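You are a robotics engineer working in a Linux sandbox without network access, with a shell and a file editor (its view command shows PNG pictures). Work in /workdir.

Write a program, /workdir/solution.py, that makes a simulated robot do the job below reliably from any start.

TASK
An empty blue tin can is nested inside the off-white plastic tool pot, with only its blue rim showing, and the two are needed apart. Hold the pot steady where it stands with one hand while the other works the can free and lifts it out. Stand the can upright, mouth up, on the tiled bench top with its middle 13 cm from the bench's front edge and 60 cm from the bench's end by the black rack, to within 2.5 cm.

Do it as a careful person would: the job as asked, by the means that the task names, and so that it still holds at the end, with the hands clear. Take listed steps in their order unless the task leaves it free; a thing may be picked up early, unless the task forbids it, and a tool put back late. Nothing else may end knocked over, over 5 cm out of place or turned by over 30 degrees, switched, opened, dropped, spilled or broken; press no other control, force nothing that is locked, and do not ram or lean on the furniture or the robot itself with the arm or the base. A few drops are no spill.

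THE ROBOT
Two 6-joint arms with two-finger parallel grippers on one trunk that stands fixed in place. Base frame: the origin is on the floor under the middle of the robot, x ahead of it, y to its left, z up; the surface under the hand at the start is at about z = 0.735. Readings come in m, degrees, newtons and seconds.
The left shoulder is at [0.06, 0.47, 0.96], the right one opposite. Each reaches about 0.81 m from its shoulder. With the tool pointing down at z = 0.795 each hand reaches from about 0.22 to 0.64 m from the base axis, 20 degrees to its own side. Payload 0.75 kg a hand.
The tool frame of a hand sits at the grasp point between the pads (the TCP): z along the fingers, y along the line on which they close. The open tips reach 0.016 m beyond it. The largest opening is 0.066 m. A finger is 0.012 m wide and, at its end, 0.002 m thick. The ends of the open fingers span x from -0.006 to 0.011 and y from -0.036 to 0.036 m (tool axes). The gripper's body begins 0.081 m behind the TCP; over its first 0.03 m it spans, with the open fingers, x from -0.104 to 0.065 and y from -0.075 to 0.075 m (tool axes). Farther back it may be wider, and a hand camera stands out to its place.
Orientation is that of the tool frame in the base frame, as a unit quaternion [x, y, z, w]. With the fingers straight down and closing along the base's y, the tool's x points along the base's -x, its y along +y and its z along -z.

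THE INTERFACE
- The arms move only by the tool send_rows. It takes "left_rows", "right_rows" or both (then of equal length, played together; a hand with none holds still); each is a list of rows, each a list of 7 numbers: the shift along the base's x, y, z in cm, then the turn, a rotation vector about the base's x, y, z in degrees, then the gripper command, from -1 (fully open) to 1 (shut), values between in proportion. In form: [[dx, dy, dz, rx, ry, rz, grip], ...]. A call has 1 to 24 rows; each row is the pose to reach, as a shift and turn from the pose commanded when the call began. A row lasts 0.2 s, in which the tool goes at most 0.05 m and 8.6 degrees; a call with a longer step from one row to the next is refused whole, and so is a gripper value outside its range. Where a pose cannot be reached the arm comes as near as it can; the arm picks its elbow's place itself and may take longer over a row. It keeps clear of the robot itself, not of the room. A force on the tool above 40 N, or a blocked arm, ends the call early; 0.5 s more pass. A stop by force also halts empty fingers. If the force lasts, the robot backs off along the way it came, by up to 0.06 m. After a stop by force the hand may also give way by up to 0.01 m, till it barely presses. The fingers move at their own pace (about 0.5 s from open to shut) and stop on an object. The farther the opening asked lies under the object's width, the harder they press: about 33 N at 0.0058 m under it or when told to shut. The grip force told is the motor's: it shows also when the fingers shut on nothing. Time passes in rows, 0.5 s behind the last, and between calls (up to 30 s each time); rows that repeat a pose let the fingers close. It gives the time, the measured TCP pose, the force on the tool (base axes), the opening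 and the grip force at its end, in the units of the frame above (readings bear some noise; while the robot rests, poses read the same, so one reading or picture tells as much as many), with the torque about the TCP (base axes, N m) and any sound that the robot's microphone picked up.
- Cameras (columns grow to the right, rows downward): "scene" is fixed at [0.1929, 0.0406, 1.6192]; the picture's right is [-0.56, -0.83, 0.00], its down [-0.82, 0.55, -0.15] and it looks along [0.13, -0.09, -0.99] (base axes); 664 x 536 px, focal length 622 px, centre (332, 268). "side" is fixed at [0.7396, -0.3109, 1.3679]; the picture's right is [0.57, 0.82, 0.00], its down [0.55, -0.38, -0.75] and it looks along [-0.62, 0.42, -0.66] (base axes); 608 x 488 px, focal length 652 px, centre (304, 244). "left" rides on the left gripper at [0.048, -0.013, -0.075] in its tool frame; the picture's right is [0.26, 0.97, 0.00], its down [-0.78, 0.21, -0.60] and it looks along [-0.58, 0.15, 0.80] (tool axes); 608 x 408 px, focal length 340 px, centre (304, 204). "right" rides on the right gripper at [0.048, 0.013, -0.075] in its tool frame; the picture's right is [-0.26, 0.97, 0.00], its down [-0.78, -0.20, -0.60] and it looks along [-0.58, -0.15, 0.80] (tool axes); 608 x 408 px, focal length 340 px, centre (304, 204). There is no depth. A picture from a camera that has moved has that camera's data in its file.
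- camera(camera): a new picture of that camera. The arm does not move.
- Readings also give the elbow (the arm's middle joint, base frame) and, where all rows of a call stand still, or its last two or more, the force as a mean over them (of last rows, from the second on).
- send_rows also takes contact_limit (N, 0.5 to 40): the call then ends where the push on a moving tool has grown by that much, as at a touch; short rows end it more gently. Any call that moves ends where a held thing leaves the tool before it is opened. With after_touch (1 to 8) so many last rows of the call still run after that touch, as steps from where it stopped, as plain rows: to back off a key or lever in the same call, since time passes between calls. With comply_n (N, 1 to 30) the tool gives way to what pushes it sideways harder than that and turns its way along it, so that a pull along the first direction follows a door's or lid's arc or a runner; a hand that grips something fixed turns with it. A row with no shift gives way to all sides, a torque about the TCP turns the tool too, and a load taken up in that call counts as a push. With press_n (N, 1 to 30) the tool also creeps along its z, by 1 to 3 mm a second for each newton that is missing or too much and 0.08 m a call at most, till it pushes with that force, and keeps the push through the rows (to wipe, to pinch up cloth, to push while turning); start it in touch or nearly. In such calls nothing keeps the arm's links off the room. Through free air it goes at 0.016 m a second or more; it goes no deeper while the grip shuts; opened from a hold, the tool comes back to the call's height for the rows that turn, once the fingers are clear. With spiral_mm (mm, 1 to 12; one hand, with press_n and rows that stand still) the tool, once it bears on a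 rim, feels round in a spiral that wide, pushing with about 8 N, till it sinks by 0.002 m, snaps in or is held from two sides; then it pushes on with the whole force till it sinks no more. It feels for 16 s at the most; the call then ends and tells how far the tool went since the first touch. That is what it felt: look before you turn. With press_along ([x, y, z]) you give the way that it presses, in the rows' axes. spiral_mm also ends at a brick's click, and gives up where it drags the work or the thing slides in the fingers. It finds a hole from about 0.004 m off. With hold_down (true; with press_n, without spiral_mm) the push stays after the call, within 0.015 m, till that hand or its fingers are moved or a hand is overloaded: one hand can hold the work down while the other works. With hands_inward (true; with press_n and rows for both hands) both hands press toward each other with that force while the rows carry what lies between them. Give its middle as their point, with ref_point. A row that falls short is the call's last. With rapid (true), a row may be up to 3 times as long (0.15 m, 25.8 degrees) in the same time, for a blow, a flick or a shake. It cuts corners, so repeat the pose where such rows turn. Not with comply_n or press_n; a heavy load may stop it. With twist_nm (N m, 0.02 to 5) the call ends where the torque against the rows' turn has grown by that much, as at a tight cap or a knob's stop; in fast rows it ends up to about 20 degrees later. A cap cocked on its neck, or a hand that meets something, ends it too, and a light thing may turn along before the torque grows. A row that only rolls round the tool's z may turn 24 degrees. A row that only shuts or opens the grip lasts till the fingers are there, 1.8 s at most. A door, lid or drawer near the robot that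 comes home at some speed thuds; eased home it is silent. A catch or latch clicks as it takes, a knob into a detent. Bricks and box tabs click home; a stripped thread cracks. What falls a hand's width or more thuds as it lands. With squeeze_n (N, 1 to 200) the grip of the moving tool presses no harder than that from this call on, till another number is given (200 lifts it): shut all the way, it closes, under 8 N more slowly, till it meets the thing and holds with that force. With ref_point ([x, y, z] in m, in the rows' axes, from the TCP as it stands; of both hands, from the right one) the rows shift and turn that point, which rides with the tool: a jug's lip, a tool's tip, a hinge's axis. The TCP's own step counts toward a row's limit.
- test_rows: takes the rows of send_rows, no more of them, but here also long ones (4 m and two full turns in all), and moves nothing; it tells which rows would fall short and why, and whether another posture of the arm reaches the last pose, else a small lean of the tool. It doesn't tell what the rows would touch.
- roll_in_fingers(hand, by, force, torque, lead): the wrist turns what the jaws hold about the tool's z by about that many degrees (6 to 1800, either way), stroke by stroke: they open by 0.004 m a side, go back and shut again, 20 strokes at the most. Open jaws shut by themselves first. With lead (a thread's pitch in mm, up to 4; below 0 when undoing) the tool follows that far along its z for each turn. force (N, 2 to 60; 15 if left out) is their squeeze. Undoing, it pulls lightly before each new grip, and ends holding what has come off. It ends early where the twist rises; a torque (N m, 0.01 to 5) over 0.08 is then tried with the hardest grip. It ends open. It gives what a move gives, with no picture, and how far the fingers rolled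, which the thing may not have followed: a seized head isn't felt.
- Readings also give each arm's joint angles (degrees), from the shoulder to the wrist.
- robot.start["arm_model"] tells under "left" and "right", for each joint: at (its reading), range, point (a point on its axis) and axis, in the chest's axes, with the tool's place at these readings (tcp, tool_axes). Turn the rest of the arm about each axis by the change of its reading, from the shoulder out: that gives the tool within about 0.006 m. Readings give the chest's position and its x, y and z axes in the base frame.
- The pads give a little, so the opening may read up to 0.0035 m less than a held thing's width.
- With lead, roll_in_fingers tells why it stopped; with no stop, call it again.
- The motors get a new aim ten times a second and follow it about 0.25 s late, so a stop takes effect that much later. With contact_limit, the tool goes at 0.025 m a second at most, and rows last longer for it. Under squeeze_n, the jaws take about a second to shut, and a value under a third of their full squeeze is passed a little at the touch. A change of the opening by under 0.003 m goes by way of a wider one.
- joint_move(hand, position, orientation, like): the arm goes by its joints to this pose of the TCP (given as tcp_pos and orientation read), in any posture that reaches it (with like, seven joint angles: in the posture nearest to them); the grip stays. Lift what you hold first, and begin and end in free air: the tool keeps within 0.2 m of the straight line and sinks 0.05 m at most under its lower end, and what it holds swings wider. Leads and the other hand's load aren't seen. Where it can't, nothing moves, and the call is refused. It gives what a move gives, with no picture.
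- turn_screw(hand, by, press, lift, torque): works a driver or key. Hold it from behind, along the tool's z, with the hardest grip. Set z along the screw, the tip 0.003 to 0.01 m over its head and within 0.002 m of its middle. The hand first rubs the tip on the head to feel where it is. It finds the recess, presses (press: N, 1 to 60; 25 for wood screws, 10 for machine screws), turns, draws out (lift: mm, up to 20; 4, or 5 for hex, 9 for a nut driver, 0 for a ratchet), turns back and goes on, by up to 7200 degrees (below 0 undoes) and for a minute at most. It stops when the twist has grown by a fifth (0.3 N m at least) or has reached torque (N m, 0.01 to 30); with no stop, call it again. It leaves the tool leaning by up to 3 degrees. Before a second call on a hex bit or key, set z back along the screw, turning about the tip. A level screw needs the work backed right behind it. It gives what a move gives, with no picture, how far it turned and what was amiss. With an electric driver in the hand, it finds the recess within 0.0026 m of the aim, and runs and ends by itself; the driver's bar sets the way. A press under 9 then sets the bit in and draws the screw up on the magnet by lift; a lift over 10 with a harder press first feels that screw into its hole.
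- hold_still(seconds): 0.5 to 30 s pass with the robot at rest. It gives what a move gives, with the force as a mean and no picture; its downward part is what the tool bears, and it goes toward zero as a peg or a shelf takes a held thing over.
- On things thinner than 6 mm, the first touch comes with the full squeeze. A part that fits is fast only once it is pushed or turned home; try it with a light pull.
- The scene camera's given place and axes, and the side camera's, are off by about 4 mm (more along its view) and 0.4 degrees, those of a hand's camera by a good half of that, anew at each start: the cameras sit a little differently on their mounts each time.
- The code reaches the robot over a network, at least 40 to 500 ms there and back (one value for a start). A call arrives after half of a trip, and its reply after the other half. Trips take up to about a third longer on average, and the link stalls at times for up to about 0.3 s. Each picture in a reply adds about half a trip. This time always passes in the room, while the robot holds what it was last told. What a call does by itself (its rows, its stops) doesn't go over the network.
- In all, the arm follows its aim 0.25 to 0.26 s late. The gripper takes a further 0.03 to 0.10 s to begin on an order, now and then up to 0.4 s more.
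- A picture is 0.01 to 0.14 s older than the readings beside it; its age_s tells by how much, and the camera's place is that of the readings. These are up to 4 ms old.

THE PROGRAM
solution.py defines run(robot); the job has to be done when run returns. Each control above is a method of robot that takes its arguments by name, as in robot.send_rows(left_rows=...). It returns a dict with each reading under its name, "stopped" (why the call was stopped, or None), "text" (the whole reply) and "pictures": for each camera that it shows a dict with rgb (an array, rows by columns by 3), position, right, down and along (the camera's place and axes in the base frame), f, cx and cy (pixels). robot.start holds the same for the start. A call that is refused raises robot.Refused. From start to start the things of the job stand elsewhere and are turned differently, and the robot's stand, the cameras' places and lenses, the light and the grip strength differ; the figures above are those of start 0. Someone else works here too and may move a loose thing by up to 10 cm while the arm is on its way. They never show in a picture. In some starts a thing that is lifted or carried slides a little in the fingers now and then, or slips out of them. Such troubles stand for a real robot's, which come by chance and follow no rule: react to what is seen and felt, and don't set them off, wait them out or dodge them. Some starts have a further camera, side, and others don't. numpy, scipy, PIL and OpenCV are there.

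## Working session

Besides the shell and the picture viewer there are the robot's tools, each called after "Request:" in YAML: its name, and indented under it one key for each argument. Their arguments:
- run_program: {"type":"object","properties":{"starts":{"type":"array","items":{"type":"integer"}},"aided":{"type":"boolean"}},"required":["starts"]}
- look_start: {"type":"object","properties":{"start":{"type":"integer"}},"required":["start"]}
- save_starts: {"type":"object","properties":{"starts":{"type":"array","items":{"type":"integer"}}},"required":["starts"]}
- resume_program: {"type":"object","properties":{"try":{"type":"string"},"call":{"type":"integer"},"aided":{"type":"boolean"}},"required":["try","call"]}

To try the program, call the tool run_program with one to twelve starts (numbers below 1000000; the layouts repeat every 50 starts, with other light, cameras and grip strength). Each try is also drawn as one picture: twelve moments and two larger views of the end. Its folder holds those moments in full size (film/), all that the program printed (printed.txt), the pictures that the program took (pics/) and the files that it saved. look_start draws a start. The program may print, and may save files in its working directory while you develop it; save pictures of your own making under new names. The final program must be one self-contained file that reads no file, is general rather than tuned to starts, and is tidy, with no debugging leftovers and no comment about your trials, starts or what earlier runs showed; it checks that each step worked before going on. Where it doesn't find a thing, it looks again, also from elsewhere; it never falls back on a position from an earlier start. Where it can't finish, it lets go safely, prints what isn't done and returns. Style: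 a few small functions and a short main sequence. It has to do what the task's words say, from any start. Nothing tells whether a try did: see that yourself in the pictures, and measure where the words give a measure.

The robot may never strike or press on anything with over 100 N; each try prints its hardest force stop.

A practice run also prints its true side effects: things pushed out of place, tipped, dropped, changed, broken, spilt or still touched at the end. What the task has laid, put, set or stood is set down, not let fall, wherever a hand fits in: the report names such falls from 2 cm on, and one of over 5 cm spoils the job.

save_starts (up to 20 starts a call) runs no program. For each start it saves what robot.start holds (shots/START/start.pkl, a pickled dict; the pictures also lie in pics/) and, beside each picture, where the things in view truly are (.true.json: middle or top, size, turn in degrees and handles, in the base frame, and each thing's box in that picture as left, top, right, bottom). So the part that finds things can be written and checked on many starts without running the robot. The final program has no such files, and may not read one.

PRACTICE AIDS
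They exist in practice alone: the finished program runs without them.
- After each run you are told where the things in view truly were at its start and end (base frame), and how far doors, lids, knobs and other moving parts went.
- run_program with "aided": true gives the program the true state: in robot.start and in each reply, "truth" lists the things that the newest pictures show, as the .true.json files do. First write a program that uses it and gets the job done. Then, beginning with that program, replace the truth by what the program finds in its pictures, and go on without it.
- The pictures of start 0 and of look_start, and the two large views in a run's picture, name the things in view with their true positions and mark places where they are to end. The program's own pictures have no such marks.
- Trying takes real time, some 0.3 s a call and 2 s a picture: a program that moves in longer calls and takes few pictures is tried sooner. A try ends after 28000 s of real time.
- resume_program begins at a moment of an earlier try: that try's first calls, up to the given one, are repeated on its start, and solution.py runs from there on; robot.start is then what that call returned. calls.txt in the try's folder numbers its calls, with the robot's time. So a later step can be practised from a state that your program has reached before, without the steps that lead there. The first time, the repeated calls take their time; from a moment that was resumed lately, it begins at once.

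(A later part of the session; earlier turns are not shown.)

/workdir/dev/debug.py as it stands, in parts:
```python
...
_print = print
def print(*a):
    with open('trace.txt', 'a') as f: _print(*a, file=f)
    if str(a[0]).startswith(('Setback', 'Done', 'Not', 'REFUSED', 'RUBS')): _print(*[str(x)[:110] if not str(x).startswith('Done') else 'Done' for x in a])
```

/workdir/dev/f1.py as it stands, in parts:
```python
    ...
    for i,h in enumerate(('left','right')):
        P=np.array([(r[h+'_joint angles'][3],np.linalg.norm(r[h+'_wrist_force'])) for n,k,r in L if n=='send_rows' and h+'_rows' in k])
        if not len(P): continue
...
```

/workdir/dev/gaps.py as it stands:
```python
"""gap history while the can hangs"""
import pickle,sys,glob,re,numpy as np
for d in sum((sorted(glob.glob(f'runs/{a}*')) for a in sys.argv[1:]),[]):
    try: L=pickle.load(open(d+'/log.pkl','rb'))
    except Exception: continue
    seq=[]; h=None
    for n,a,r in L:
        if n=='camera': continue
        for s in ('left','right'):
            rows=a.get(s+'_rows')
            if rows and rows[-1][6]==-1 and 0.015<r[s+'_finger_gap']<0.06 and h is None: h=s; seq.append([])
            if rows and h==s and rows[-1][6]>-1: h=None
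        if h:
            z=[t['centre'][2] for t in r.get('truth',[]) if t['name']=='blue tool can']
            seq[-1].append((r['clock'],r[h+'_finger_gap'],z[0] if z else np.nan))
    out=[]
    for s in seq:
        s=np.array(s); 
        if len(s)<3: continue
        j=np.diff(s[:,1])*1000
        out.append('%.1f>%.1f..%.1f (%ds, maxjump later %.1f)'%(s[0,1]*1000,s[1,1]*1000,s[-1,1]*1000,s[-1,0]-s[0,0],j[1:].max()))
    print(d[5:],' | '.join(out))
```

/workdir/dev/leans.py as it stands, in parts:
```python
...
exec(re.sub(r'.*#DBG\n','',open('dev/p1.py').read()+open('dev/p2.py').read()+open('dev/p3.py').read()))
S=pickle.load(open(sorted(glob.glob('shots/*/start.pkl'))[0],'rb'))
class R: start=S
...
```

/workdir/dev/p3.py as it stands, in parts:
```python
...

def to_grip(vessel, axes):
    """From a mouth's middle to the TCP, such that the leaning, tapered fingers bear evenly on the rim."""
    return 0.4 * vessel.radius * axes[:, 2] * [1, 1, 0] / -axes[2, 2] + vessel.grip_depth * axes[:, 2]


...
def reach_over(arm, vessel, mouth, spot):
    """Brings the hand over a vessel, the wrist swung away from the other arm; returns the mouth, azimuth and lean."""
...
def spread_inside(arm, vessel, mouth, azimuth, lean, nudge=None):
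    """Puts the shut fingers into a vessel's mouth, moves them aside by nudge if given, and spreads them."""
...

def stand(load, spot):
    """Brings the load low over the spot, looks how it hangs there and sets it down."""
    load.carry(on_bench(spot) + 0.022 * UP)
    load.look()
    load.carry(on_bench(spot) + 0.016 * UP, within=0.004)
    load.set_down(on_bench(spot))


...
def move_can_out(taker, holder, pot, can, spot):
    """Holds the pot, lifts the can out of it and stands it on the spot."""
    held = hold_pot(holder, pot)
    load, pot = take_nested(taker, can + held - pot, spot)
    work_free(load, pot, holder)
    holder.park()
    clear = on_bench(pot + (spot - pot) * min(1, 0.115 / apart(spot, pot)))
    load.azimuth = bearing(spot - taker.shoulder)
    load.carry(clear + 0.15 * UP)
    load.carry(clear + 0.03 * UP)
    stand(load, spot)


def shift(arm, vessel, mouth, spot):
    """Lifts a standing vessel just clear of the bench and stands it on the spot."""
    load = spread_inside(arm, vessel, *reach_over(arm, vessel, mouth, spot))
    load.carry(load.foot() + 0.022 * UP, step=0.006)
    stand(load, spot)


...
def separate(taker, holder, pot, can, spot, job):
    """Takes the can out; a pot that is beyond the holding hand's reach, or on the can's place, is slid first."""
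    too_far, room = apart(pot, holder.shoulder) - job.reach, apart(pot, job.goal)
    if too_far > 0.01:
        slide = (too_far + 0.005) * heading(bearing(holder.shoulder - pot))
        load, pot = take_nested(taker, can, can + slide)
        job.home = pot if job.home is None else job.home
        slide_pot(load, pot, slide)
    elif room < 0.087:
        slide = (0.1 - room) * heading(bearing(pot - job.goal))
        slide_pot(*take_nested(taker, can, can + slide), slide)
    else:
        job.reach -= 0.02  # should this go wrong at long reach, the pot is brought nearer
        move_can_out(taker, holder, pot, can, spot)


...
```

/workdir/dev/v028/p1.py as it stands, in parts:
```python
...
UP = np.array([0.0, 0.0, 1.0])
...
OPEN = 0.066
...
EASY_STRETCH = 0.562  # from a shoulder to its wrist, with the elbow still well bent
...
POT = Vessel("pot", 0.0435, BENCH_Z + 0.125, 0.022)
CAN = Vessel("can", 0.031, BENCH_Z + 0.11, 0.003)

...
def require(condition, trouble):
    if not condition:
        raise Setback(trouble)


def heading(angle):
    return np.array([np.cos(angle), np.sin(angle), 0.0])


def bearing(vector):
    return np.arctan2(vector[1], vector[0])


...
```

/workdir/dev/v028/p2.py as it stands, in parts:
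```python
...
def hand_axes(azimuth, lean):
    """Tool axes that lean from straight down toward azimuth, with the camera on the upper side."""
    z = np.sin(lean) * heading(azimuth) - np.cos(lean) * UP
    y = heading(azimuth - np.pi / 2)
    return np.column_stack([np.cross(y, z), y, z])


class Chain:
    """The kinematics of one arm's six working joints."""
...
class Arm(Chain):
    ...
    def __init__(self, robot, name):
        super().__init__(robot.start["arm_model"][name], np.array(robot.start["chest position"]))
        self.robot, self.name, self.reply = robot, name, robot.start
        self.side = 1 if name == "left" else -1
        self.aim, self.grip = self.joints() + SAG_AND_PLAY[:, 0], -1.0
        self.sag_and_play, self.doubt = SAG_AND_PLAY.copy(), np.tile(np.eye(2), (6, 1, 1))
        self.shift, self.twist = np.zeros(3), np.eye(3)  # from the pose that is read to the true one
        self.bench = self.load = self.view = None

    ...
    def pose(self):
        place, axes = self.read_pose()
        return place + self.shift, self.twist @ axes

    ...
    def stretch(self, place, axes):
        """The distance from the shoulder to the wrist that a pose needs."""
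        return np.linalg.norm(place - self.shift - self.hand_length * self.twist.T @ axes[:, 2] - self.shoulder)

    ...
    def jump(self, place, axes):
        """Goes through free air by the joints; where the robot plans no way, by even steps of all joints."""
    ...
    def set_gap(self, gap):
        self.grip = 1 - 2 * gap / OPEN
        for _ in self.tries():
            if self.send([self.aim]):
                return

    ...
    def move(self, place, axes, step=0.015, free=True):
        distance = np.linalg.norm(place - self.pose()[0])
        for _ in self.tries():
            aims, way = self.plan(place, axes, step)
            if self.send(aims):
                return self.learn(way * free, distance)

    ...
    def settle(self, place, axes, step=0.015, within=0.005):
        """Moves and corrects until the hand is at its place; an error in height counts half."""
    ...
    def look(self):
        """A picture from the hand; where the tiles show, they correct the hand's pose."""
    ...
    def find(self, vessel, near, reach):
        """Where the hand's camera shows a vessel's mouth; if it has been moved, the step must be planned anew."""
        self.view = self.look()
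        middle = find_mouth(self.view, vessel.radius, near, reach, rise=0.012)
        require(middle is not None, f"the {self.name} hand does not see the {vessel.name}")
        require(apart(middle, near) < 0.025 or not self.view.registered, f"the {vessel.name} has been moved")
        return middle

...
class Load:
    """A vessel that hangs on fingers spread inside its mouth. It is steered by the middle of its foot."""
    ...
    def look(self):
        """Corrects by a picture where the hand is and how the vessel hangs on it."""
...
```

```bash
cd /workdir; cat > dev/hang.py <<'EOF'
import pickle,sys,glob,numpy as np
from scipy.spatial.transform import Rotation
for d in sum((sorted(glob.glob(f'runs/{a}*')) for a in sys.argv[1:]),[]):
    L=pickle.load(open(d+'/log.pkl','rb')); h=None; print(d)
    for i,(n,a,r) in enumerate(L):
        if n=='camera': continue
        for s in ('left','right'):
            rows=a.get(s+'_rows')
            if rows and rows[-1][6]==-1 and 0.015<r[s+'_finger_gap']<0.06 and h is None: h=s
            if rows and h==s and rows[-1][6]>-1: h=None
        if h:
            c=[t for t in r.get('truth',[]) if t['name']=='blue tool can']
            A=Rotation.from_quat(r[h+'_orientation']).as_matrix(); p=np.array(r[h+'_tcp_pos'])
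            o='left' if h=='right' else 'right'
            if c: print(i+1,r['clock'],n[:4],'own' if h+'_rows' in a else 'oth','gap %.1f'%(1000*r[h+'_finger_gap']),'z %.3f'%c[0]['centre'][2],'tool',(1000*(np.array(c[0]['centre'])-p)@A).round(1),'tilt',c[0]['tilt'],'lean %.1f roll %.1f'%(np.degrees(np.arccos(-A[2,2])),np.degrees(np.arcsin(A[2,1]))),'holder z',r[o+'_tcp_pos'][2])
EOF
python3 dev/hang.py 034_start369 028_start369 020_start213 034_start313 | cut -c1-150
```

```text
runs/034_start369
47 80.9 send own gap 26.0 z 0.794 tool [-34.6   3.   33.1] tilt 0 lean 32.6 roll -1.0 holder z 0.8636
49 84.2 send own gap 39.9 z 0.799 tool [-34.3   4.2  42.8] tilt 2 lean 31.5 roll -1.3 holder z 0.8639
50 86.4 send own gap 40.2 z 0.840 tool [-33.2   3.1  43.1] tilt 1 lean 31.1 roll -1.7 holder z 0.8639
51 88.3 send own gap 40.4 z 0.866 tool [-32.7   2.3  44.2] tilt 1 lean 31.3 roll -1.5 holder z 0.8639
52 91.4 send own gap 40.4 z 0.949 tool [-31.7   1.3  44.7] tilt 2 lean 31.9 roll -2.0 holder z 0.8639
53 93.5 send oth gap 40.4 z 0.950 tool [-32.4   1.2  44.9] tilt 2 lean 31.9 roll -1.9 holder z 0.8727
54 96.0 send oth gap 40.4 z 0.952 tool [-31.5   0.9  44.4] tilt 2 lean 32.2 roll -1.9 holder z 0.9518
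55 97.2 send oth gap 40.4 z 0.952 tool [-32.1   0.8  45. ] tilt 2 lean 32.2 roll -1.9 holder z 0.9511
56 100.4 join oth gap 40.5 z 0.953 tool [-32.5   1.1  45.2] tilt 2 lean 32.3 roll -1.8 holder z 1.088
57 103.9 send own gap 40.5 z 0.936 tool [-32.   -0.3  45.4] tilt 2 lean 31.5 roll -2.2 holder z 1.0892
58 107.2 send own gap 45.3 z 0.820 tool [-28.3   2.   50.9] tilt 4 lean 31.2 roll -1.9 holder z 1.0897
59 110.1 send own gap 45.4 z 0.822 tool [-27.2   1.7  50.3] tilt 10 lean 36.0 roll -3.9 holder z 1.0903
61 113.3 send own gap 45.4 z 0.816 tool [-27.2   1.6  50.9] tilt 11 lean 36.9 roll -4.6 holder z 1.0908
62 115.0 send own gap 45.5 z 0.808 tool [-27.1   1.8  51.1] tilt 9 lean 35.2 roll -3.5 holder z 1.0912
63 116.6 send own gap 45.5 z 0.799 tool [-27.    1.5  50.9] tilt 8 lean 34.1 roll -3.5 holder z 1.0914
64 118.3 send own gap 45.5 z 0.799 tool [-27.2   2.3  51.1] tilt 9 lean 35.0 roll -3.8 holder z 1.0916
65 120.0 send own gap 45.6 z 0.794 tool [-28.    1.3  50.8] tilt 8 lean 34.8 roll -3.5 holder z 1.0916
66 121.4 send own gap 45.6 z 0.794 tool [-28.3   1.1  50.7] tilt 8 lean 34.9 roll -3.4 holder z 1.0918
67 122.9 send own gap 45.6 z 0.794 tool [-28.7   1.8  49.7] tilt 7 lean 35.5 roll -3.6 holder z 1.0919
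68 124.8 send own gap 45.7 z 0.794 tool [-30.   2.  49.] tilt 7 lean 36.0 roll -3.6 holder z 1.0921
runs/028_start369
46 81.5 send own gap 24.5 z 0.794 tool [-34.4   5.7  33.4] tilt 0 lean 32.9 roll -2.5 holder z 0.8634
48 84.7 send own gap 39.3 z 0.799 tool [-33.2   4.4  42.6] tilt 1 lean 30.8 roll -2.1 holder z 0.8636
49 86.6 send own gap 39.3 z 0.810 tool [-33.3   4.3  42.7] tilt 1 lean 30.5 roll -2.4 holder z 0.8636
50 88.6 send own gap 39.4 z 0.843 tool [-32.7   4.4  43.2] tilt 0 lean 31.5 roll -1.6 holder z 0.8636
51 90.5 send own gap 39.4 z 0.871 tool [-32.1   4.3  43.4] tilt 0 lean 30.8 roll -1.7 holder z 0.8634
52 93.6 send own gap 39.7 z 0.950 tool [-30.2   6.4  46.5] tilt 4 lean 31.7 roll -2.3 holder z 0.8634
53 95.7 send oth gap 39.8 z 0.951 tool [-30.7   6.4  46.6] tilt 4 lean 31.8 roll -2.2 holder z 0.8734
54 98.2 send oth gap 39.8 z 0.952 tool [-30.4   6.2  47.3] tilt 4 lean 31.9 roll -2.2 holder z 0.9549
55 99.5 send oth gap 39.8 z 0.953 tool [-30.4   6.2  46.9] tilt 4 lean 32.0 roll -2.1 holder z 0.955
56 102.6 join oth gap 65.5 z 0.917 tool [-31.4  22.7  91.2] tilt 3 lean 32.1 roll -2.0 holder z 1.0878
57 106.1 send own gap 65.6 z 0.769 tool [ 35.6 342.6 273.1] tilt 90 lean 31.7 roll -2.6 holder z 1.0893
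runs/020_start213
41 74.0 send own gap 39.8 z 0.794 tool [-37.5   0.2  45.8] tilt 0 lean 33.9 roll 2.1 holder z 0.872
43 77.1 send own gap 39.8 z 0.804 tool [-37.4   0.8  46.1] tilt 1 lean 32.8 roll 3.0 holder z 0.872
44 80.1 send own gap 40.2 z 0.861 tool [-37.5   0.5  46.9] tilt 0 lean 33.5 roll 2.0 holder z 0.8721
45 83.2 send own gap 44.5 z 0.937 tool [-34.6  -0.6  52. ] tilt 4 lean 33.2 roll 2.5 holder z 0.8721
46 85.3 send oth gap 44.5 z 0.939 tool [-33.5  -0.2  52.2] tilt 4 lean 33.3 roll 2.6 holder z 0.8849
47 87.7 send oth gap 44.5 z 0.940 tool [-34.   -0.4  52.2] tilt 4 lean 33.6 roll 2.7 holder z 0.9562
48 89.0 send oth gap 44.5 z 0.941 tool [-33.9  -0.5  52.1] tilt 4 lean 33.5 roll 2.8 holder z 0.9562
49 92.1 join oth gap 44.5 z 0.942 tool [-33.6  -0.2  52.8] tilt 5 lean 33.8 roll 2.8 holder z 1.0882
50 95.4 send own gap 44.9 z 0.941 tool [-35.    2.3  52.7] tilt 5 lean 34.0 roll 2.1 holder z 1.0893
51 99.0 send own gap 44.9 z 0.822 tool [-34.7   2.2  52.1] tilt 4 lean 33.5 roll 2.3 holder z 1.0903
52 101.7 send own gap 44.9 z 0.811 tool [-34.7   3.   53. ] tilt 5 lean 34.0 roll 0.9 holder z 1.0907
54 105.2 send own gap 44.9 z 0.805 tool [-34.7   2.7  52.6] tilt 5 lean 34.1 roll 0.8 holder z 1.0915
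55 107.3 send own gap 44.9 z 0.798 tool [-34.3   2.8  53.1] tilt 6 lean 33.8 roll -0.2 holder z 1.0918
56 109.2 send own gap 44.9 z 0.800 tool [-34.6   2.2  53.2] tilt 6 lean 34.1 roll 0.2 holder z 1.092
57 110.7 send own gap 45.2 z 0.801 tool [-34.5   2.7  52.9] tilt 6 lean 34.7 roll 0.7 holder z 1.0921
58 112.9 send own gap 45.2 z 0.793 tool [-35.4   2.3  52.5] tilt 6 lean 34.9 roll 0.0 holder z 1.0923
59 114.6 send own gap 45.2 z 0.794 tool [-34.4   2.3  52.4] tilt 6 lean 35.1 roll 0.2 holder z 1.0924
60 117.1 send own gap 45.2 z 0.793 tool [-35.8   2.1  52.1] tilt 6 lean 35.5 roll 0.6 holder z 1.0927
runs/034_start313
39 70.2 send own gap 28.2 z 0.794 tool [-38.7  -0.3  37. ] tilt 1 lean 33.2 roll 2.1 holder z 0.8721
41 73.4 send own gap 39.4 z 0.798 tool [-36.6   0.2  46.3] tilt 0 lean 32.4 roll 1.6 holder z 0.8722
42 75.2 send own gap 39.4 z 0.813 tool [-37.1   0.7  45.8] tilt 1 lean 33.3 roll 1.9 holder z 0.8722
43 77.1 send own gap 39.4 z 0.839 tool [-36.4   1.   45.9] tilt 1 lean 33.0 roll 1.7 holder z 0.8722
44 79.0 send own gap 39.4 z 0.870 tool [-36.5   1.2  45.5] tilt 1 lean 33.2 roll 2.0 holder z 0.8722
45 82.1 send own gap 39.4 z 0.945 tool [-37.1   1.1  46.6] tilt 1 lean 33.2 roll 2.5 holder z 0.8722
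46 84.0 send oth gap 39.4 z 0.947 tool [-36.7   0.8  46. ] tilt 1 lean 33.3 roll 2.7 holder z 0.8721
47 86.6 send oth gap 39.4 z 0.948 tool [-37.    1.4  46.2] tilt 1 lean 33.5 roll 2.7 holder z 0.9583
48 87.9 send oth gap 39.4 z 0.949 tool [-37.1   1.3  46.2] tilt 2 lean 33.6 roll 2.9 holder z 0.9586
49 91.1 join oth gap 39.4 z 0.950 tool [-36.8   0.7  47. ] tilt 2 lean 33.7 roll 2.9 holder z 1.0883
50 94.9 send own gap 39.4 z 0.940 tool [-37.2   3.1  46.4] tilt 0 lean 33.2 roll 1.6 holder z 1.0897
51 98.2 send own gap 39.4 z 0.824 tool [-37.6   3.1  46.2] tilt 1 lean 33.4 roll 1.6 holder z 1.0902
52 101.0 send own gap 39.4 z 0.815 tool [-37.5   3.5  46.5] tilt 2 lean 34.1 roll -0.1 holder z 1.0909
54 104.3 send own gap 39.4 z 0.809 tool [-38.1   3.9  46.5] tilt 3 lean 34.3 roll -0.6 holder z 1.0914
55 106.2 send own gap 39.4 z 0.805 tool [-38.4   4.1  45.7] tilt 2 lean 34.2 roll -0.5 holder z 1.0915
56 107.8 send own gap 39.4 z 0.803 tool [-37.4   3.4  46. ] tilt 2 lean 34.2 roll -0.5 holder z 1.0917
57 109.3 send own gap 39.8 z 0.799 tool [-38.5   3.6  45.9] tilt 3 lean 34.5 roll -0.5 holder z 1.0919
58 110.8 send own gap 39.8 z 0.794 tool [-38.1   3.7  45.7] tilt 2 lean 34.3 roll -0.4 holder z 1.092
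59 112.3 send own gap 39.8 z 0.791 tool [-38.5   3.7  46.6] tilt 3 lean 34.5 roll -0.3 holder z 1.0922
60 113.8 send own gap 39.8 z 0.792 tool [-38.3   3.2  45.5] tilt 3 lean 34.9 roll -0.3 holder z 1.0923
61 115.6 send own gap 39.8 z 0.792 tool [-38.3   3.5  45.4] tilt 3 lean 35.3 roll -0.3 holder z 1.0924
```

```bash
cd /workdir; cat > dev/shallow.py <<'EOF'

# ---- shallow grip experiment
def take_nested(arm, can, spot):
    can, azimuth, lean = reach_over(arm, CAN, can, spot)
    pot = arm.find(POT, np.r_[can[:2], POT.top], 0.015)
    nudge = (pot - can) * [1, 1, 0] + 0.003 * heading(azimuth)
    depth = -0.008
    for _ in range(3):
        load = spread_inside(arm, CAN._replace(grip_depth=depth), can, azimuth, lean, nudge)
        _print('depth', depth, 'gap', load.gap)
        if load.gap > 0.042: break
        arm.set_gap(0.005); can = can + nudge; nudge = 0 * nudge; depth -= 0.003
    return load, pot
_wf = work_free
def work_free(load, pot, holder):
    _wf(load, pot, holder)
    load.arm.reply = load.arm.robot.hold_still(seconds=30)
EOF
cat dev/p1.py dev/p2.py dev/p3.py dev/debug.py dev/shallow.py > solution.py; python3 -c "import solution"
```

```text
(no output)
```

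Request:
run_program:
  starts: [369,379,213,335,301,328,341,318]
  aided: true

```text
start 369: the program ran to its end; ended at 210 s after 96 calls; force stops 0; side effects: none; picture: runs/035_start369/film.png
truly, at the start (base frame, m): white tool pot middle [0.414, -0.052, 0.798], turned -45.0 degrees; blue tool can middle [0.418, -0.056, 0.794], turned -45.0 degrees; tiled bench top top [0.813, -0.318, 0.735], turned -45.0 degrees; green carrier bag middle [0.581, 0.279, 0.762]; brown scrap board middle [0.58, 0.311, 0.746], turned -70.0 degrees; key scrap board middle [0.651, 0.233, 0.746], turned -35.0 degrees; yellow scrap board middle [0.651, 0.266, 0.758], turned -13.0 degrees
truly, at the end (base frame, m): white tool pot middle [0.418, -0.058, 0.798], turned -43.0 degrees; blue tool can middle [0.359, 0.143, 0.79], turned -38.0 degrees; white woven sack middle [0.621, 0.67, 0.846], turned -45.0 degrees
depth -0.008 gap 0.0369
depth -0.011 gap 0.0403
depth -0.013999999999999999 gap 0.0444
Done

start 379: the program ran to its end; ended at 248 s after 120 calls; force stops 0; side effects: none; picture: runs/035_start379/film.png
truly, at the start (base frame, m): white tool pot middle [0.57, -0.038, 0.798], turned -45.0 degrees; blue tool can middle [0.573, -0.041, 0.794], turned -45.0 degrees; tiled bench top top [0.884, -0.389, 0.735], turned -45.0 degrees; green carrier bag middle [0.651, 0.209, 0.762]; brown scrap board middle [0.651, 0.241, 0.746], turned -70.0 degrees
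truly, at the end (base frame, m): white tool pot middle [0.577, -0.042, 0.798], turned -45.0 degrees; blue tool can middle [0.421, 0.066, 0.79], turned -46.0 degrees
Setback: the fingers have no good hold of the can
depth -0.008 gap 0.0553
Done

start 213: the program ran to its end; ended at 171 s after 73 calls; force stops 0; side effects: none; picture: runs/035_start213/film.png
truly, at the start (base frame, m): white tool pot middle [0.464, -0.074, 0.798], turned -45.0 degrees; blue tool can middle [0.467, -0.077, 0.794], turned -45.0 degrees; tiled bench top top [0.849, -0.354, 0.735], turned -45.0 degrees; green carrier bag middle [0.616, 0.244, 0.762]; brown scrap board middle [0.615, 0.276, 0.746], turned -70.0 degrees
truly, at the end (base frame, m): white tool pot middle [0.464, -0.075, 0.798], turned -41.0 degrees; blue tool can middle [0.388, 0.103, 0.79], turned -35.0 degrees
depth -0.008 gap 0.0464
Done

start 335: the program ran to its end; ended at 332 s after 158 calls; force stops 0; side effects: none; picture: runs/035_start335/film.png
truly, at the start (base frame, m): white tool pot middle [0.557, 0.02, 0.798], turned -45.0 degrees; blue tool can middle [0.561, 0.016, 0.794], turned -45.0 degrees; tiled bench top top [0.849, -0.354, 0.735], turned -45.0 degrees; green carrier bag middle [0.616, 0.244, 0.762]; brown scrap board middle [0.615, 0.276, 0.746], turned -70.0 degrees; yellow scrap board middle [0.686, 0.231, 0.758], turned -13.0 degrees; key scrap board middle [0.686, 0.198, 0.746], turned -35.0 degrees; stored circuit board middle [0.745, 0.401, 0.755], turned -48.0 degrees
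truly, at the end (base frame, m): white tool pot middle [0.56, 0.025, 0.798], turned -45.0 degrees; blue tool can middle [0.386, 0.104, 0.79], turned -46.0 degrees
truly, parts that move: long nose pliers handle turns from 0 (shut) to 32 (open) degrees: 0 at the start, 0 to 0 on the way, 0 at the end
depth -0.008 gap 0.0395
Setback: the fingers do not get into the can
depth -0.008 gap 0.0429
Setback: the can slipped off the fingers
depth -0.008 gap 0.04
depth -0.011 gap 0.0437
Done

start 301: the program ran to its end; ended at 175 s after 75 calls; force stops 0; side effects: none; picture: runs/035_start301/film.png
truly, at the start (base frame, m): white tool pot middle [0.434, -0.033, 0.798], turned -45.0 degrees; blue tool can middle [0.438, -0.036, 0.794], turned -45.0 degrees; tiled bench top top [0.813, -0.318, 0.735], turned -45.0 degrees; green carrier bag middle [0.581, 0.279, 0.762]; brown scrap board middle [0.58, 0.311, 0.746], turned -70.0 degrees; yellow scrap board middle [0.651, 0.266, 0.758], turned -13.0 degrees; key scrap board middle [0.651, 0.233, 0.746], turned -35.0 degrees; cooker less key middle [0.728, 0.432, 0.895], slid to -0.0 (shut 0.0, open 0.001); cooker more key middle [0.745, 0.415, 0.895], slid to -0.0 (shut 0.0, open 0.001); cooker rice key middle [0.762, 0.398, 0.895], slid to -0.0 (shut 0.0, open 0.001); cooker timer key middle [0.747, 0.437, 0.895], slid to -0.0 (shut 0.0, open 0.001); cooker soup key middle [0.764, 0.42, 0.895], slid to -0.0 (shut 0.0, open 0.001); cooker milk key middle [0.779, 0.381, 0.894], slid to -0.0 (shut 0.0, open 0.001); cooker fry key middle [0.781, 0.403, 0.894], slid to -0.0 (shut 0.0, open 0.001); stored circuit board middle [0.709, 0.436, 0.755], turned -48.0 degrees; stored circuit board middle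 [0.748, 0.465, 0.818], turned -42.0 degrees
truly, at the end (base frame, m): white tool pot middle [0.438, -0.035, 0.798], turned -45.0 degrees; blue tool can middle [0.347, 0.139, 0.79], turned -40.0 degrees; white woven sack middle [0.621, 0.67, 0.846], turned -45.0 degrees
truly, parts that move: cooker less key slides from 0 (shut) to 1 (open) mm: -0 at the start, -0 to -0 on the way, -0 at the end; cooker more key slides from 0 (shut) to 1 (open) mm: -0 at the start, -0 to -0 on the way, -0 at the end; cooker rice key slides from 0 (shut) to 1 (open) mm: -0 at the start, -0 to -0 on the way, -0 at the end; cooker timer key slides from 0 (shut) to 1 (open) mm: -0 at the start, -0 to -0 on the way, -0 at the end; cooker soup key slides from 0 (shut) to 1 (open) mm: -0 at the start, -0 to -0 on the way, -0 at the end; cooker milk key slides from 0 (shut) to 1 (open) mm: -0 at the start, -0 to -0 on the way, -0 at the end; cooker fry key slides from 0 (shut) to 1 (open) mm: -0 at the start, -0 to -0 on the way, -0 at the end
depth -0.008 gap 0.0418
depth -0.011 gap 0.0473
Done

start 328: the program ran to its end; ended at 354 s after 179 calls; force stops 0; side effects: none; picture: runs/035_start328/film.png
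truly, at the start (base frame, m): white tool pot middle [0.602, -0.121, 0.798], turned -45.0 degrees; blue tool can middle [0.605, -0.124, 0.794], turned -45.0 degrees; tiled bench top top [0.813, -0.318, 0.735], turned -45.0 degrees; green carrier bag middle [0.581, 0.279, 0.762]; brown scrap board middle [0.58, 0.311, 0.746], turned -70.0 degrees; key scrap board middle [0.651, 0.233, 0.746], turned -35.0 degrees; yellow scrap board middle [0.651, 0.266, 0.758], turned -13.0 degrees
truly, at the end (base frame, m): white tool pot middle [0.61, -0.128, 0.798], turned -35.0 degrees; blue tool can middle [0.357, 0.148, 0.79], turned -28.0 degrees; tiled bench top top [0.813, -0.318, 0.735], turned -45.0 degrees; white woven sack middle [0.621, 0.67, 0.846], turned -45.0 degrees
truly, parts that move: long nose pliers handle turns from 0 (shut) to 32 (open) degrees: 0 at the start, 0 to 0 on the way, 0 at the end; red clip jaw turns from 0 (shut) to 28 (open) degrees: -0 at the start, -0 to -0 on the way, -0 at the end
depth -0.008 gap 0.0482
Setback: the can slipped off the fingers
depth -0.008 gap 0.0439
depth -0.008 gap 0.0446
Done

start 341: the program ran to its end; ended at 160 s after 69 calls; force stops 0; side effects: none; picture: runs/035_start341/film.png
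truly, at the start (base frame, m): white tool pot middle [0.54, -0.058, 0.798], turned -45.0 degrees; blue tool can middle [0.543, -0.062, 0.794], turned -45.0 degrees; tiled bench top top [0.849, -0.353, 0.735], turned -45.0 degrees; green carrier bag middle [0.616, 0.244, 0.762]; brown scrap board middle [0.615, 0.276, 0.746], turned -70.0 degrees; yellow scrap board middle [0.686, 0.231, 0.758], turned -13.0 degrees; key scrap board middle [0.686, 0.198, 0.746], turned -35.0 degrees
truly, at the end (base frame, m): white tool pot middle [0.539, -0.059, 0.798], turned -47.0 degrees; blue tool can middle [0.391, 0.108, 0.79], turned -39.0 degrees; white woven sack middle [0.656, 0.635, 0.846], turned -45.0 degrees
depth -0.008 gap 0.0422
Done

start 318: the program ran to its end; ended at 353 s after 149 calls; force stops 0; side effects: tool can tipped; picture: runs/035_start318/film.png
truly, at the start (base frame, m): white tool pot middle [0.522, -0.015, 0.798], turned -45.0 degrees; blue tool can middle [0.525, -0.019, 0.794], turned -45.0 degrees; tiled bench top top [0.813, -0.389, 0.735], turned -45.0 degrees; green carrier bag middle [0.58, 0.209, 0.762]; brown scrap board middle [0.58, 0.241, 0.746], turned -70.0 degrees; yellow scrap board middle [0.651, 0.195, 0.758], turned -13.0 degrees; key scrap board middle [0.65, 0.163, 0.746], turned -35.0 degrees
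truly, at the end (base frame, m): white tool pot middle [0.524, -0.018, 0.798], turned -43.0 degrees; blue tool can middle [0.393, -0.054, 0.769], turned -4.0 degrees
truly, parts that move: long nose pliers handle turns from 0 (shut) to 32 (open) degrees: 0 at the start, 0 to 0 on the way, 0 at the end
depth -0.008 gap 0.0471
Setback: the can slipped off the fingers
Setback: the can is not to be seen standing
Setback: the can is not to be seen standing
Setback: the can is not to be seen standing
Setback: the can is not to be seen standing
Setback: the can is not to be seen standing
Setback: the can is not to be seen standing
Setback: the can is not to be seen standing
Not done: the can has not been stood at its place outside the pot.
```

```bash
cd /workdir; python3 dev/gaps.py 035; python3 dev/hang.py 035_start369 035_start335 | cut -c1-100 | head -50
```

```text
035_start213 46.4>46.4..49.5 (74s, maxjump later 1.1)
035_start301 47.3>47.5..50.5 (70s, maxjump later 1.5)
035_start318 47.1>47.3..65.9 (66s, maxjump later 15.6)
035_start328 43.9>46.8..48.2 (15s, maxjump later 1.0) | 44.6>47.2..49.0 (75s, maxjump later 0.7) | 31.0>33.5..33.8 (18s, maxjump later 0.3)
035_start335 42.9>46.5..66.0 (7s, maxjump later 17.1) | 43.7>43.9..46.0 (72s, maxjump later 0.7)
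035_start341 42.2>42.5..43.7 (72s, maxjump later 0.4)
035_start369 44.4>45.0..48.0 (73s, maxjump later 1.3)
035_start379 55.3>55.4..55.9 (72s, maxjump later 0.5)
runs/035_start369
53 96.6 send own gap 36.9 z 0.794 tool [-34.3   4.7  41.4] tilt 1 lean 32.4 roll -0.9 holder z 0.863
61 112.8 send own gap 40.3 z 0.795 tool [-32.4   5.   43.3] tilt 1 lean 31.6 roll -1.6 holder z 0.86
68 126.9 send own gap 44.4 z 0.794 tool [-29.5   5.3  49.2] tilt 0 lean 30.8 roll -2.0 holder z 0.86
70 130.0 send own gap 45.0 z 0.799 tool [-29.9   5.1  49.4] tilt 0 lean 29.8 roll -2.4 holder z 0.86
71 132.3 send own gap 45.4 z 0.833 tool [-30.1   5.   49.9] tilt 1 lean 30.8 roll -1.3 holder z 0.86
72 134.4 send own gap 45.6 z 0.866 tool [-29.4   4.8  49.4] tilt 2 lean 31.3 roll -1.5 holder z 0.86
73 137.5 send own gap 46.9 z 0.939 tool [-27.6   3.7  52.1] tilt 3 lean 31.2 roll -1.7 holder z 0.86
74 168.2 hold oth gap 47.5 z 0.948 tool [-27.3   3.   53. ] tilt 5 lean 32.0 roll -1.3 holder z 0.86
75 170.3 send oth gap 47.5 z 0.948 tool [-27.4   3.1  53.2] tilt 5 lean 32.0 roll -1.3 holder z 0.87
76 172.6 send oth gap 47.5 z 0.949 tool [-26.9   3.1  52.7] tilt 5 lean 32.0 roll -1.3 holder z 0.95
77 173.8 send oth gap 47.6 z 0.949 tool [-27.    3.1  52.9] tilt 5 lean 32.0 roll -1.3 holder z 0.95
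78 177.0 join oth gap 47.6 z 0.949 tool [-26.7   2.8  53.7] tilt 5 lean 32.1 roll -1.3 holder z 1.08
79 180.4 send own gap 47.7 z 0.942 tool [-27.2   2.   53.8] tilt 4 lean 31.1 roll -2.3 holder z 1.08
80 183.7 send own gap 47.7 z 0.822 tool [-27.    3.2  53.3] tilt 4 lean 31.6 roll -1.8 holder z 1.08
81 186.2 send own gap 47.8 z 0.807 tool [-26.2   3.4  53.5] tilt 8 lean 34.5 roll -3.9 holder z 1.09
83 189.4 send own gap 47.8 z 0.806 tool [-26.6   3.2  53.9] tilt 8 lean 34.9 roll -4.8 holder z 1.09
84 191.1 send own gap 47.9 z 0.803 tool [-26.4   3.7  53.2] tilt 7 lean 34.3 roll -3.5 holder z 1.09
85 192.8 send own gap 47.9 z 0.805 tool [-26.6   3.4  53.2] tilt 8 lean 34.5 roll -3.5 holder z 1.09
86 194.8 send own gap 47.9 z 0.796 tool [-26.2   2.9  53.9] tilt 8 lean 34.4 roll -3.6 holder z 1.09
87 196.6 send own gap 48.0 z 0.794 tool [-27.    2.8  53.2] tilt 7 lean 34.6 roll -3.2 holder z 1.09
88 198.2 send own gap 48.0 z 0.794 tool [-26.7   3.4  52.9] tilt 7 lean 35.0 roll -3.4 holder z 1.09
89 200.1 send own gap 48.0 z 0.794 tool [-27.3   2.7  52.5] tilt 7 lean 35.0 roll -3.4 holder z 1.09
runs/035_start335
42 77.4 send own gap 39.5 z 0.794 tool [-28.9   3.1  42.2] tilt 0 lean 30.3 roll -0.7 holder z 0.867
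87 161.4 send own gap 42.9 z 0.794 tool [-27.9   3.4  46. ] tilt 0 lean 30.0 roll -0.4 holder z 0.86
89 165.0 send own gap 46.5 z 0.798 tool [-26.    1.4  49.1] tilt 7 lean 34.9 roll -0.4 holder z 0.86
90 167.2 send own gap 48.9 z 0.831 tool [-22.8   1.4  52.8] tilt 10 lean 35.3 roll 0.4 holder z 0.86
91 169.3 send own gap 66.0 z 0.794 tool [-80.7   5.9 115.3] tilt 0 lean 38.2 roll -0.9 holder z 0.86
123 234.0 send own gap 40.0 z 0.794 tool [-28.4   2.4  43.1] tilt 0 lean 30.1 roll -0.3 holder z 0.8
130 248.7 send own gap 43.7 z 0.794 tool [-27.1   2.3  46.9] tilt 0 lean 29.7 roll -0.5 holder z 0.8
132 251.8 send own gap 43.9 z 0.802 tool [-26.6   1.1  46.8] tilt 4 lean 34.3 roll -0.0 holder z 0.8
133 254.0 send own gap 44.2 z 0.841 tool [-27.9   1.1  46.4] tilt 6 lean 36.5 roll -0.6 holder z 0.8
134 255.9 send own gap 44.2 z 0.867 tool [-27.6   1.3  46.7] tilt 6 lean 37.0 roll -0.4 holder z 0.8
135 259.0 send own gap 44.5 z 0.941 tool [-27.1   0.7  45.7] tilt 9 lean 40.2 roll -0.5 holder z 0.8
136 289.6 hold oth gap 45.2 z 0.953 tool [-28.4   1.1  45.8] tilt 9 lean 41.3 roll -0.9 holder z 0.8
137 291.7 send oth gap 45.2 z 0.953 tool [-28.6   1.1  46.2] tilt 9 lean 41.2 roll -1.0 holder z 0.8
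138 294.2 send oth gap 45.5 z 0.954 tool [-28.4   0.9  45.8] tilt 9 lean 41.4 roll -1.0 holder z 0.9
139 296.2 send oth gap 45.5 z 0.954 tool [-28.7   0.9  46.1] tilt 10 lean 41.4 roll -1.0 holder z 0.
140 299.2 join oth gap 45.5 z 0.955 tool [-28.4   1.   46. ] tilt 10 lean 41.4 roll -1.0 holder z 1.
141 302.3 send own gap 45.5 z 0.948 tool [-29.    3.5  47.2] tilt 2 lean 31.2 roll 0.1 holder z 1.09
142 306.0 send own gap 45.8 z 0.816 tool [-28.9   3.6  47.8] tilt 3 lean 29.5 roll 0.3 holder z 1.09
143 308.7 send own gap 45.8 z 0.818 tool [-28.4   3.5  48.2] tilt 2 lean 31.1 roll 0.9 holder z 1.09
145 311.6 send own gap 46.0 z 0.808 tool [-28.4   4.   47.7] tilt 3 lean 30.1 roll 1.0 holder z 1.09
146 313.0 send own gap 46.0 z 0.803 tool [-28.4   3.9  48.6] tilt 3 lean 30.1 roll 1.1 holder z 1.09
147 314.5 send own gap 46.0 z 0.800 tool [-28.2   4.2  47.7] tilt 3 lean 30.2 roll 1.0 holder z 1.09
148 315.9 send own gap 46.0 z 0.795 tool [-28.5   4.4  48.3] tilt 3 lean 30.1 roll 1.0 holder z 1.09
149 317.6 send own gap 46.0 z 0.792 tool [-27.6   3.8  48.6] tilt 3 lean 30.1 roll 1.0 holder z 1.09
150 319.2 send own gap 46.0 z 0.791 tool [-28.5   4.3  49. ] tilt 3 lean 30.4 roll 1.1 holder z 1.09
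151 320.9 send own gap 46.0 z 0.791 tool [-28.7   4.3  48.4] tilt 2 lean 31.1 roll 0.8 holder z 1.09
```

```bash
cd /workdir; cat > dev/stops.py <<'EOF'
import pickle,sys,glob,re,numpy as np
exec(re.sub(r'.*#DBG\n','',open('dev/p1.py').read()+open('dev/p2.py').read()))
S=pickle.load(open(sorted(glob.glob('shots/*/start.pkl'))[0],'rb'))
C={n:Chain(S['arm_model'][n],np.array(S['chest position'])) for n in ('left','right')}
R=[]
for d in sum((sorted(glob.glob(f'runs/{a}*')) for a in sys.argv[1:]),[]):
    try: L=pickle.load(open(d+'/log.pkl','rb'))
    except Exception: continue
    for n,a,r in L:
        for s in C:
            if s+'_rows' in a and len(a[s+'_rows'])>1 or a.get('hand')==s:
                A=Rotation.from_quat(r[s+'_orientation']).as_matrix(); p=np.array(r[s+'_tcp_pos'])
                R.append((np.linalg.norm(p-C[s].hand_length*A[:,2]-C[s].shoulder),np.linalg.norm(r[s+'_wrist_force']),bool(r['stopped'])))
R=np.array(R)
for lo in np.arange(0.53,0.61,0.005):
    m=(R[:,0]>=lo)&(R[:,0]<lo+0.005)
    if m.any(): print('%.3f n %d stops %d  F median %.0f p95 %.0f max %.0f'%(lo,m.sum(),R[m,2].sum(),*np.percentile(R[m,1],[50,95,100])))
EOF
python3 dev/stops.py 01 02 03
```

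```text
0.530 n 144 stops 0  F median 14 p95 25 max 29
0.535 n 279 stops 0  F median 16 p95 25 max 32
0.540 n 251 stops 0  F median 12 p95 27 max 30
0.545 n 350 stops 0  F median 18 p95 27 max 33
0.550 n 306 stops 0  F median 12 p95 31 max 35
0.555 n 349 stops 3  F median 13 p95 30 max 35
0.560 n 386 stops 1  F median 16 p95 33 max 37
0.565 n 95 stops 0  F median 12 p95 31 max 35
0.570 n 79 stops 2  F median 24 p95 32 max 34
0.575 n 96 stops 1  F median 17 p95 36 max 37
0.580 n 179 stops 4  F median 20 p95 32 max 35
0.585 n 198 stops 5  F median 15 p95 35 max 40
0.590 n 98 stops 4  F median 17 p95 34 max 39
0.595 n 60 stops 0  F median 19 p95 35 max 38
0.600 n 9 stops 0  F median 31 p95 33 max 33
0.605 n 1 stops 0  F median 14 p95 14 max 14
```

```bash
cd /workdir; python3 - <<'EOF'
p=open('dev/p3.py').read()
a=p.index('def to_grip('); b=p.index('def stand(load')
p=p[:a]+'''def grip_pose(vessel, mouth, azimuth, lean, above=0.0):
    """The pose in which the leaning, tapered fingers bear evenly on the rim, or one above it on the way in."""
    axes = hand_axes(azimuth, lean)
    forward = 0.4 * vessel.radius * np.tan(lean) - 0.25 * above
    return mouth + forward * heading(azimuth) + vessel.grip_depth * axes[:, 2] + above * UP, axes


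def reach_over(arm, vessel, mouth):
    """Brings the hand over a vessel, as steeply as it reaches, for so it holds best; returns mouth, azimuth, lean."""
    azimuth = bearing(mouth - arm.shoulder) - arm.side * np.radians(20)
    for lean in np.radians(np.arange(23, 33)):
        if arm.stretch(*grip_pose(vessel, mouth, azimuth, lean)) < EASY_STRETCH + 0.013:
            break
    arm.jump(*grip_pose(vessel, mouth, azimuth, lean, above=0.13))
    mouth = arm.find(vessel, mouth, 0.1)
    arm.settle(*grip_pose(vessel, mouth, azimuth, lean, above=0.06 + vessel.grip_depth), within=0.008)
    return arm.find(vessel, mouth, 0.02), azimuth, lean


def spread_inside(arm, vessel, mouth, azimuth, lean):
    """Puts the shut fingers into a vessel's mouth and spreads them."""
    place, axes = grip_pose(vessel, mouth, azimuth, lean)
    arm.set_gap(0.005)
    arm.settle(*grip_pose(vessel, mouth, azimuth, lean, above=0.024 + vessel.grip_depth), step=0.008, within=0.003)
    arm.move(place, axes, step=0.006, free=False)
    require(arm.pose()[0][2] < place[2] + 0.007, f"the fingers do not get into the {vessel.name}")
    arm.set_gap(OPEN)
    arm.load = Load(arm, vessel, mouth + (arm.pose()[0] - place) * [1, 1, 0], azimuth, lean)
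    require(0.012 < arm.load.gap < 0.056, f"the fingers have no good hold of the {vessel.name}")
    arm.load.look()
    return arm.load


def take_nested(arm, can):
    """Grips the can a little toward the pot's middle, to spare the pot's rim; returns the load and the pot."""
    can, azimuth, lean = reach_over(arm, CAN, can)
    pot = arm.find(POT, np.r_[can[:2], POT.top], 0.015)
    across = heading(azimuth + np.pi / 2)
    return spread_inside(arm, CAN, can + 0.6 * ((pot - can) @ across) * across, azimuth, lean), pot


'''+p[b:]
p=p.replace("take_nested(taker, can + held - pot, spot)","take_nested(taker, can + held - pot)")
p=p.replace("reach_over(arm, vessel, mouth, spot))","reach_over(arm, vessel, mouth))")
p=p.replace("take_nested(taker, can, can + slide)","take_nested(taker, can)")
open('dev/p3.py','w').write(p)
p=open('dev/p1.py').read()
p=p.replace('BENCH_Z + 0.11, 0.003)','BENCH_Z + 0.11, 0.007)')
open('dev/p1.py','w').write(p)
EOF
sh dev/build.sh; grep -n "take_nested\|reach_over" dev/p3.py
```

```text
built
100:def reach_over(arm, vessel, mouth):
126:def take_nested(arm, can):
128:    can, azimuth, lean = reach_over(arm, CAN, can)
171:    load, pot = take_nested(taker, can + held - pot)
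183:    load = spread_inside(arm, vessel, *reach_over(arm, vessel, mouth))
209:        load, pot = take_nested(taker, can)
214:        slide_pot(*take_nested(taker, can), slide)
```

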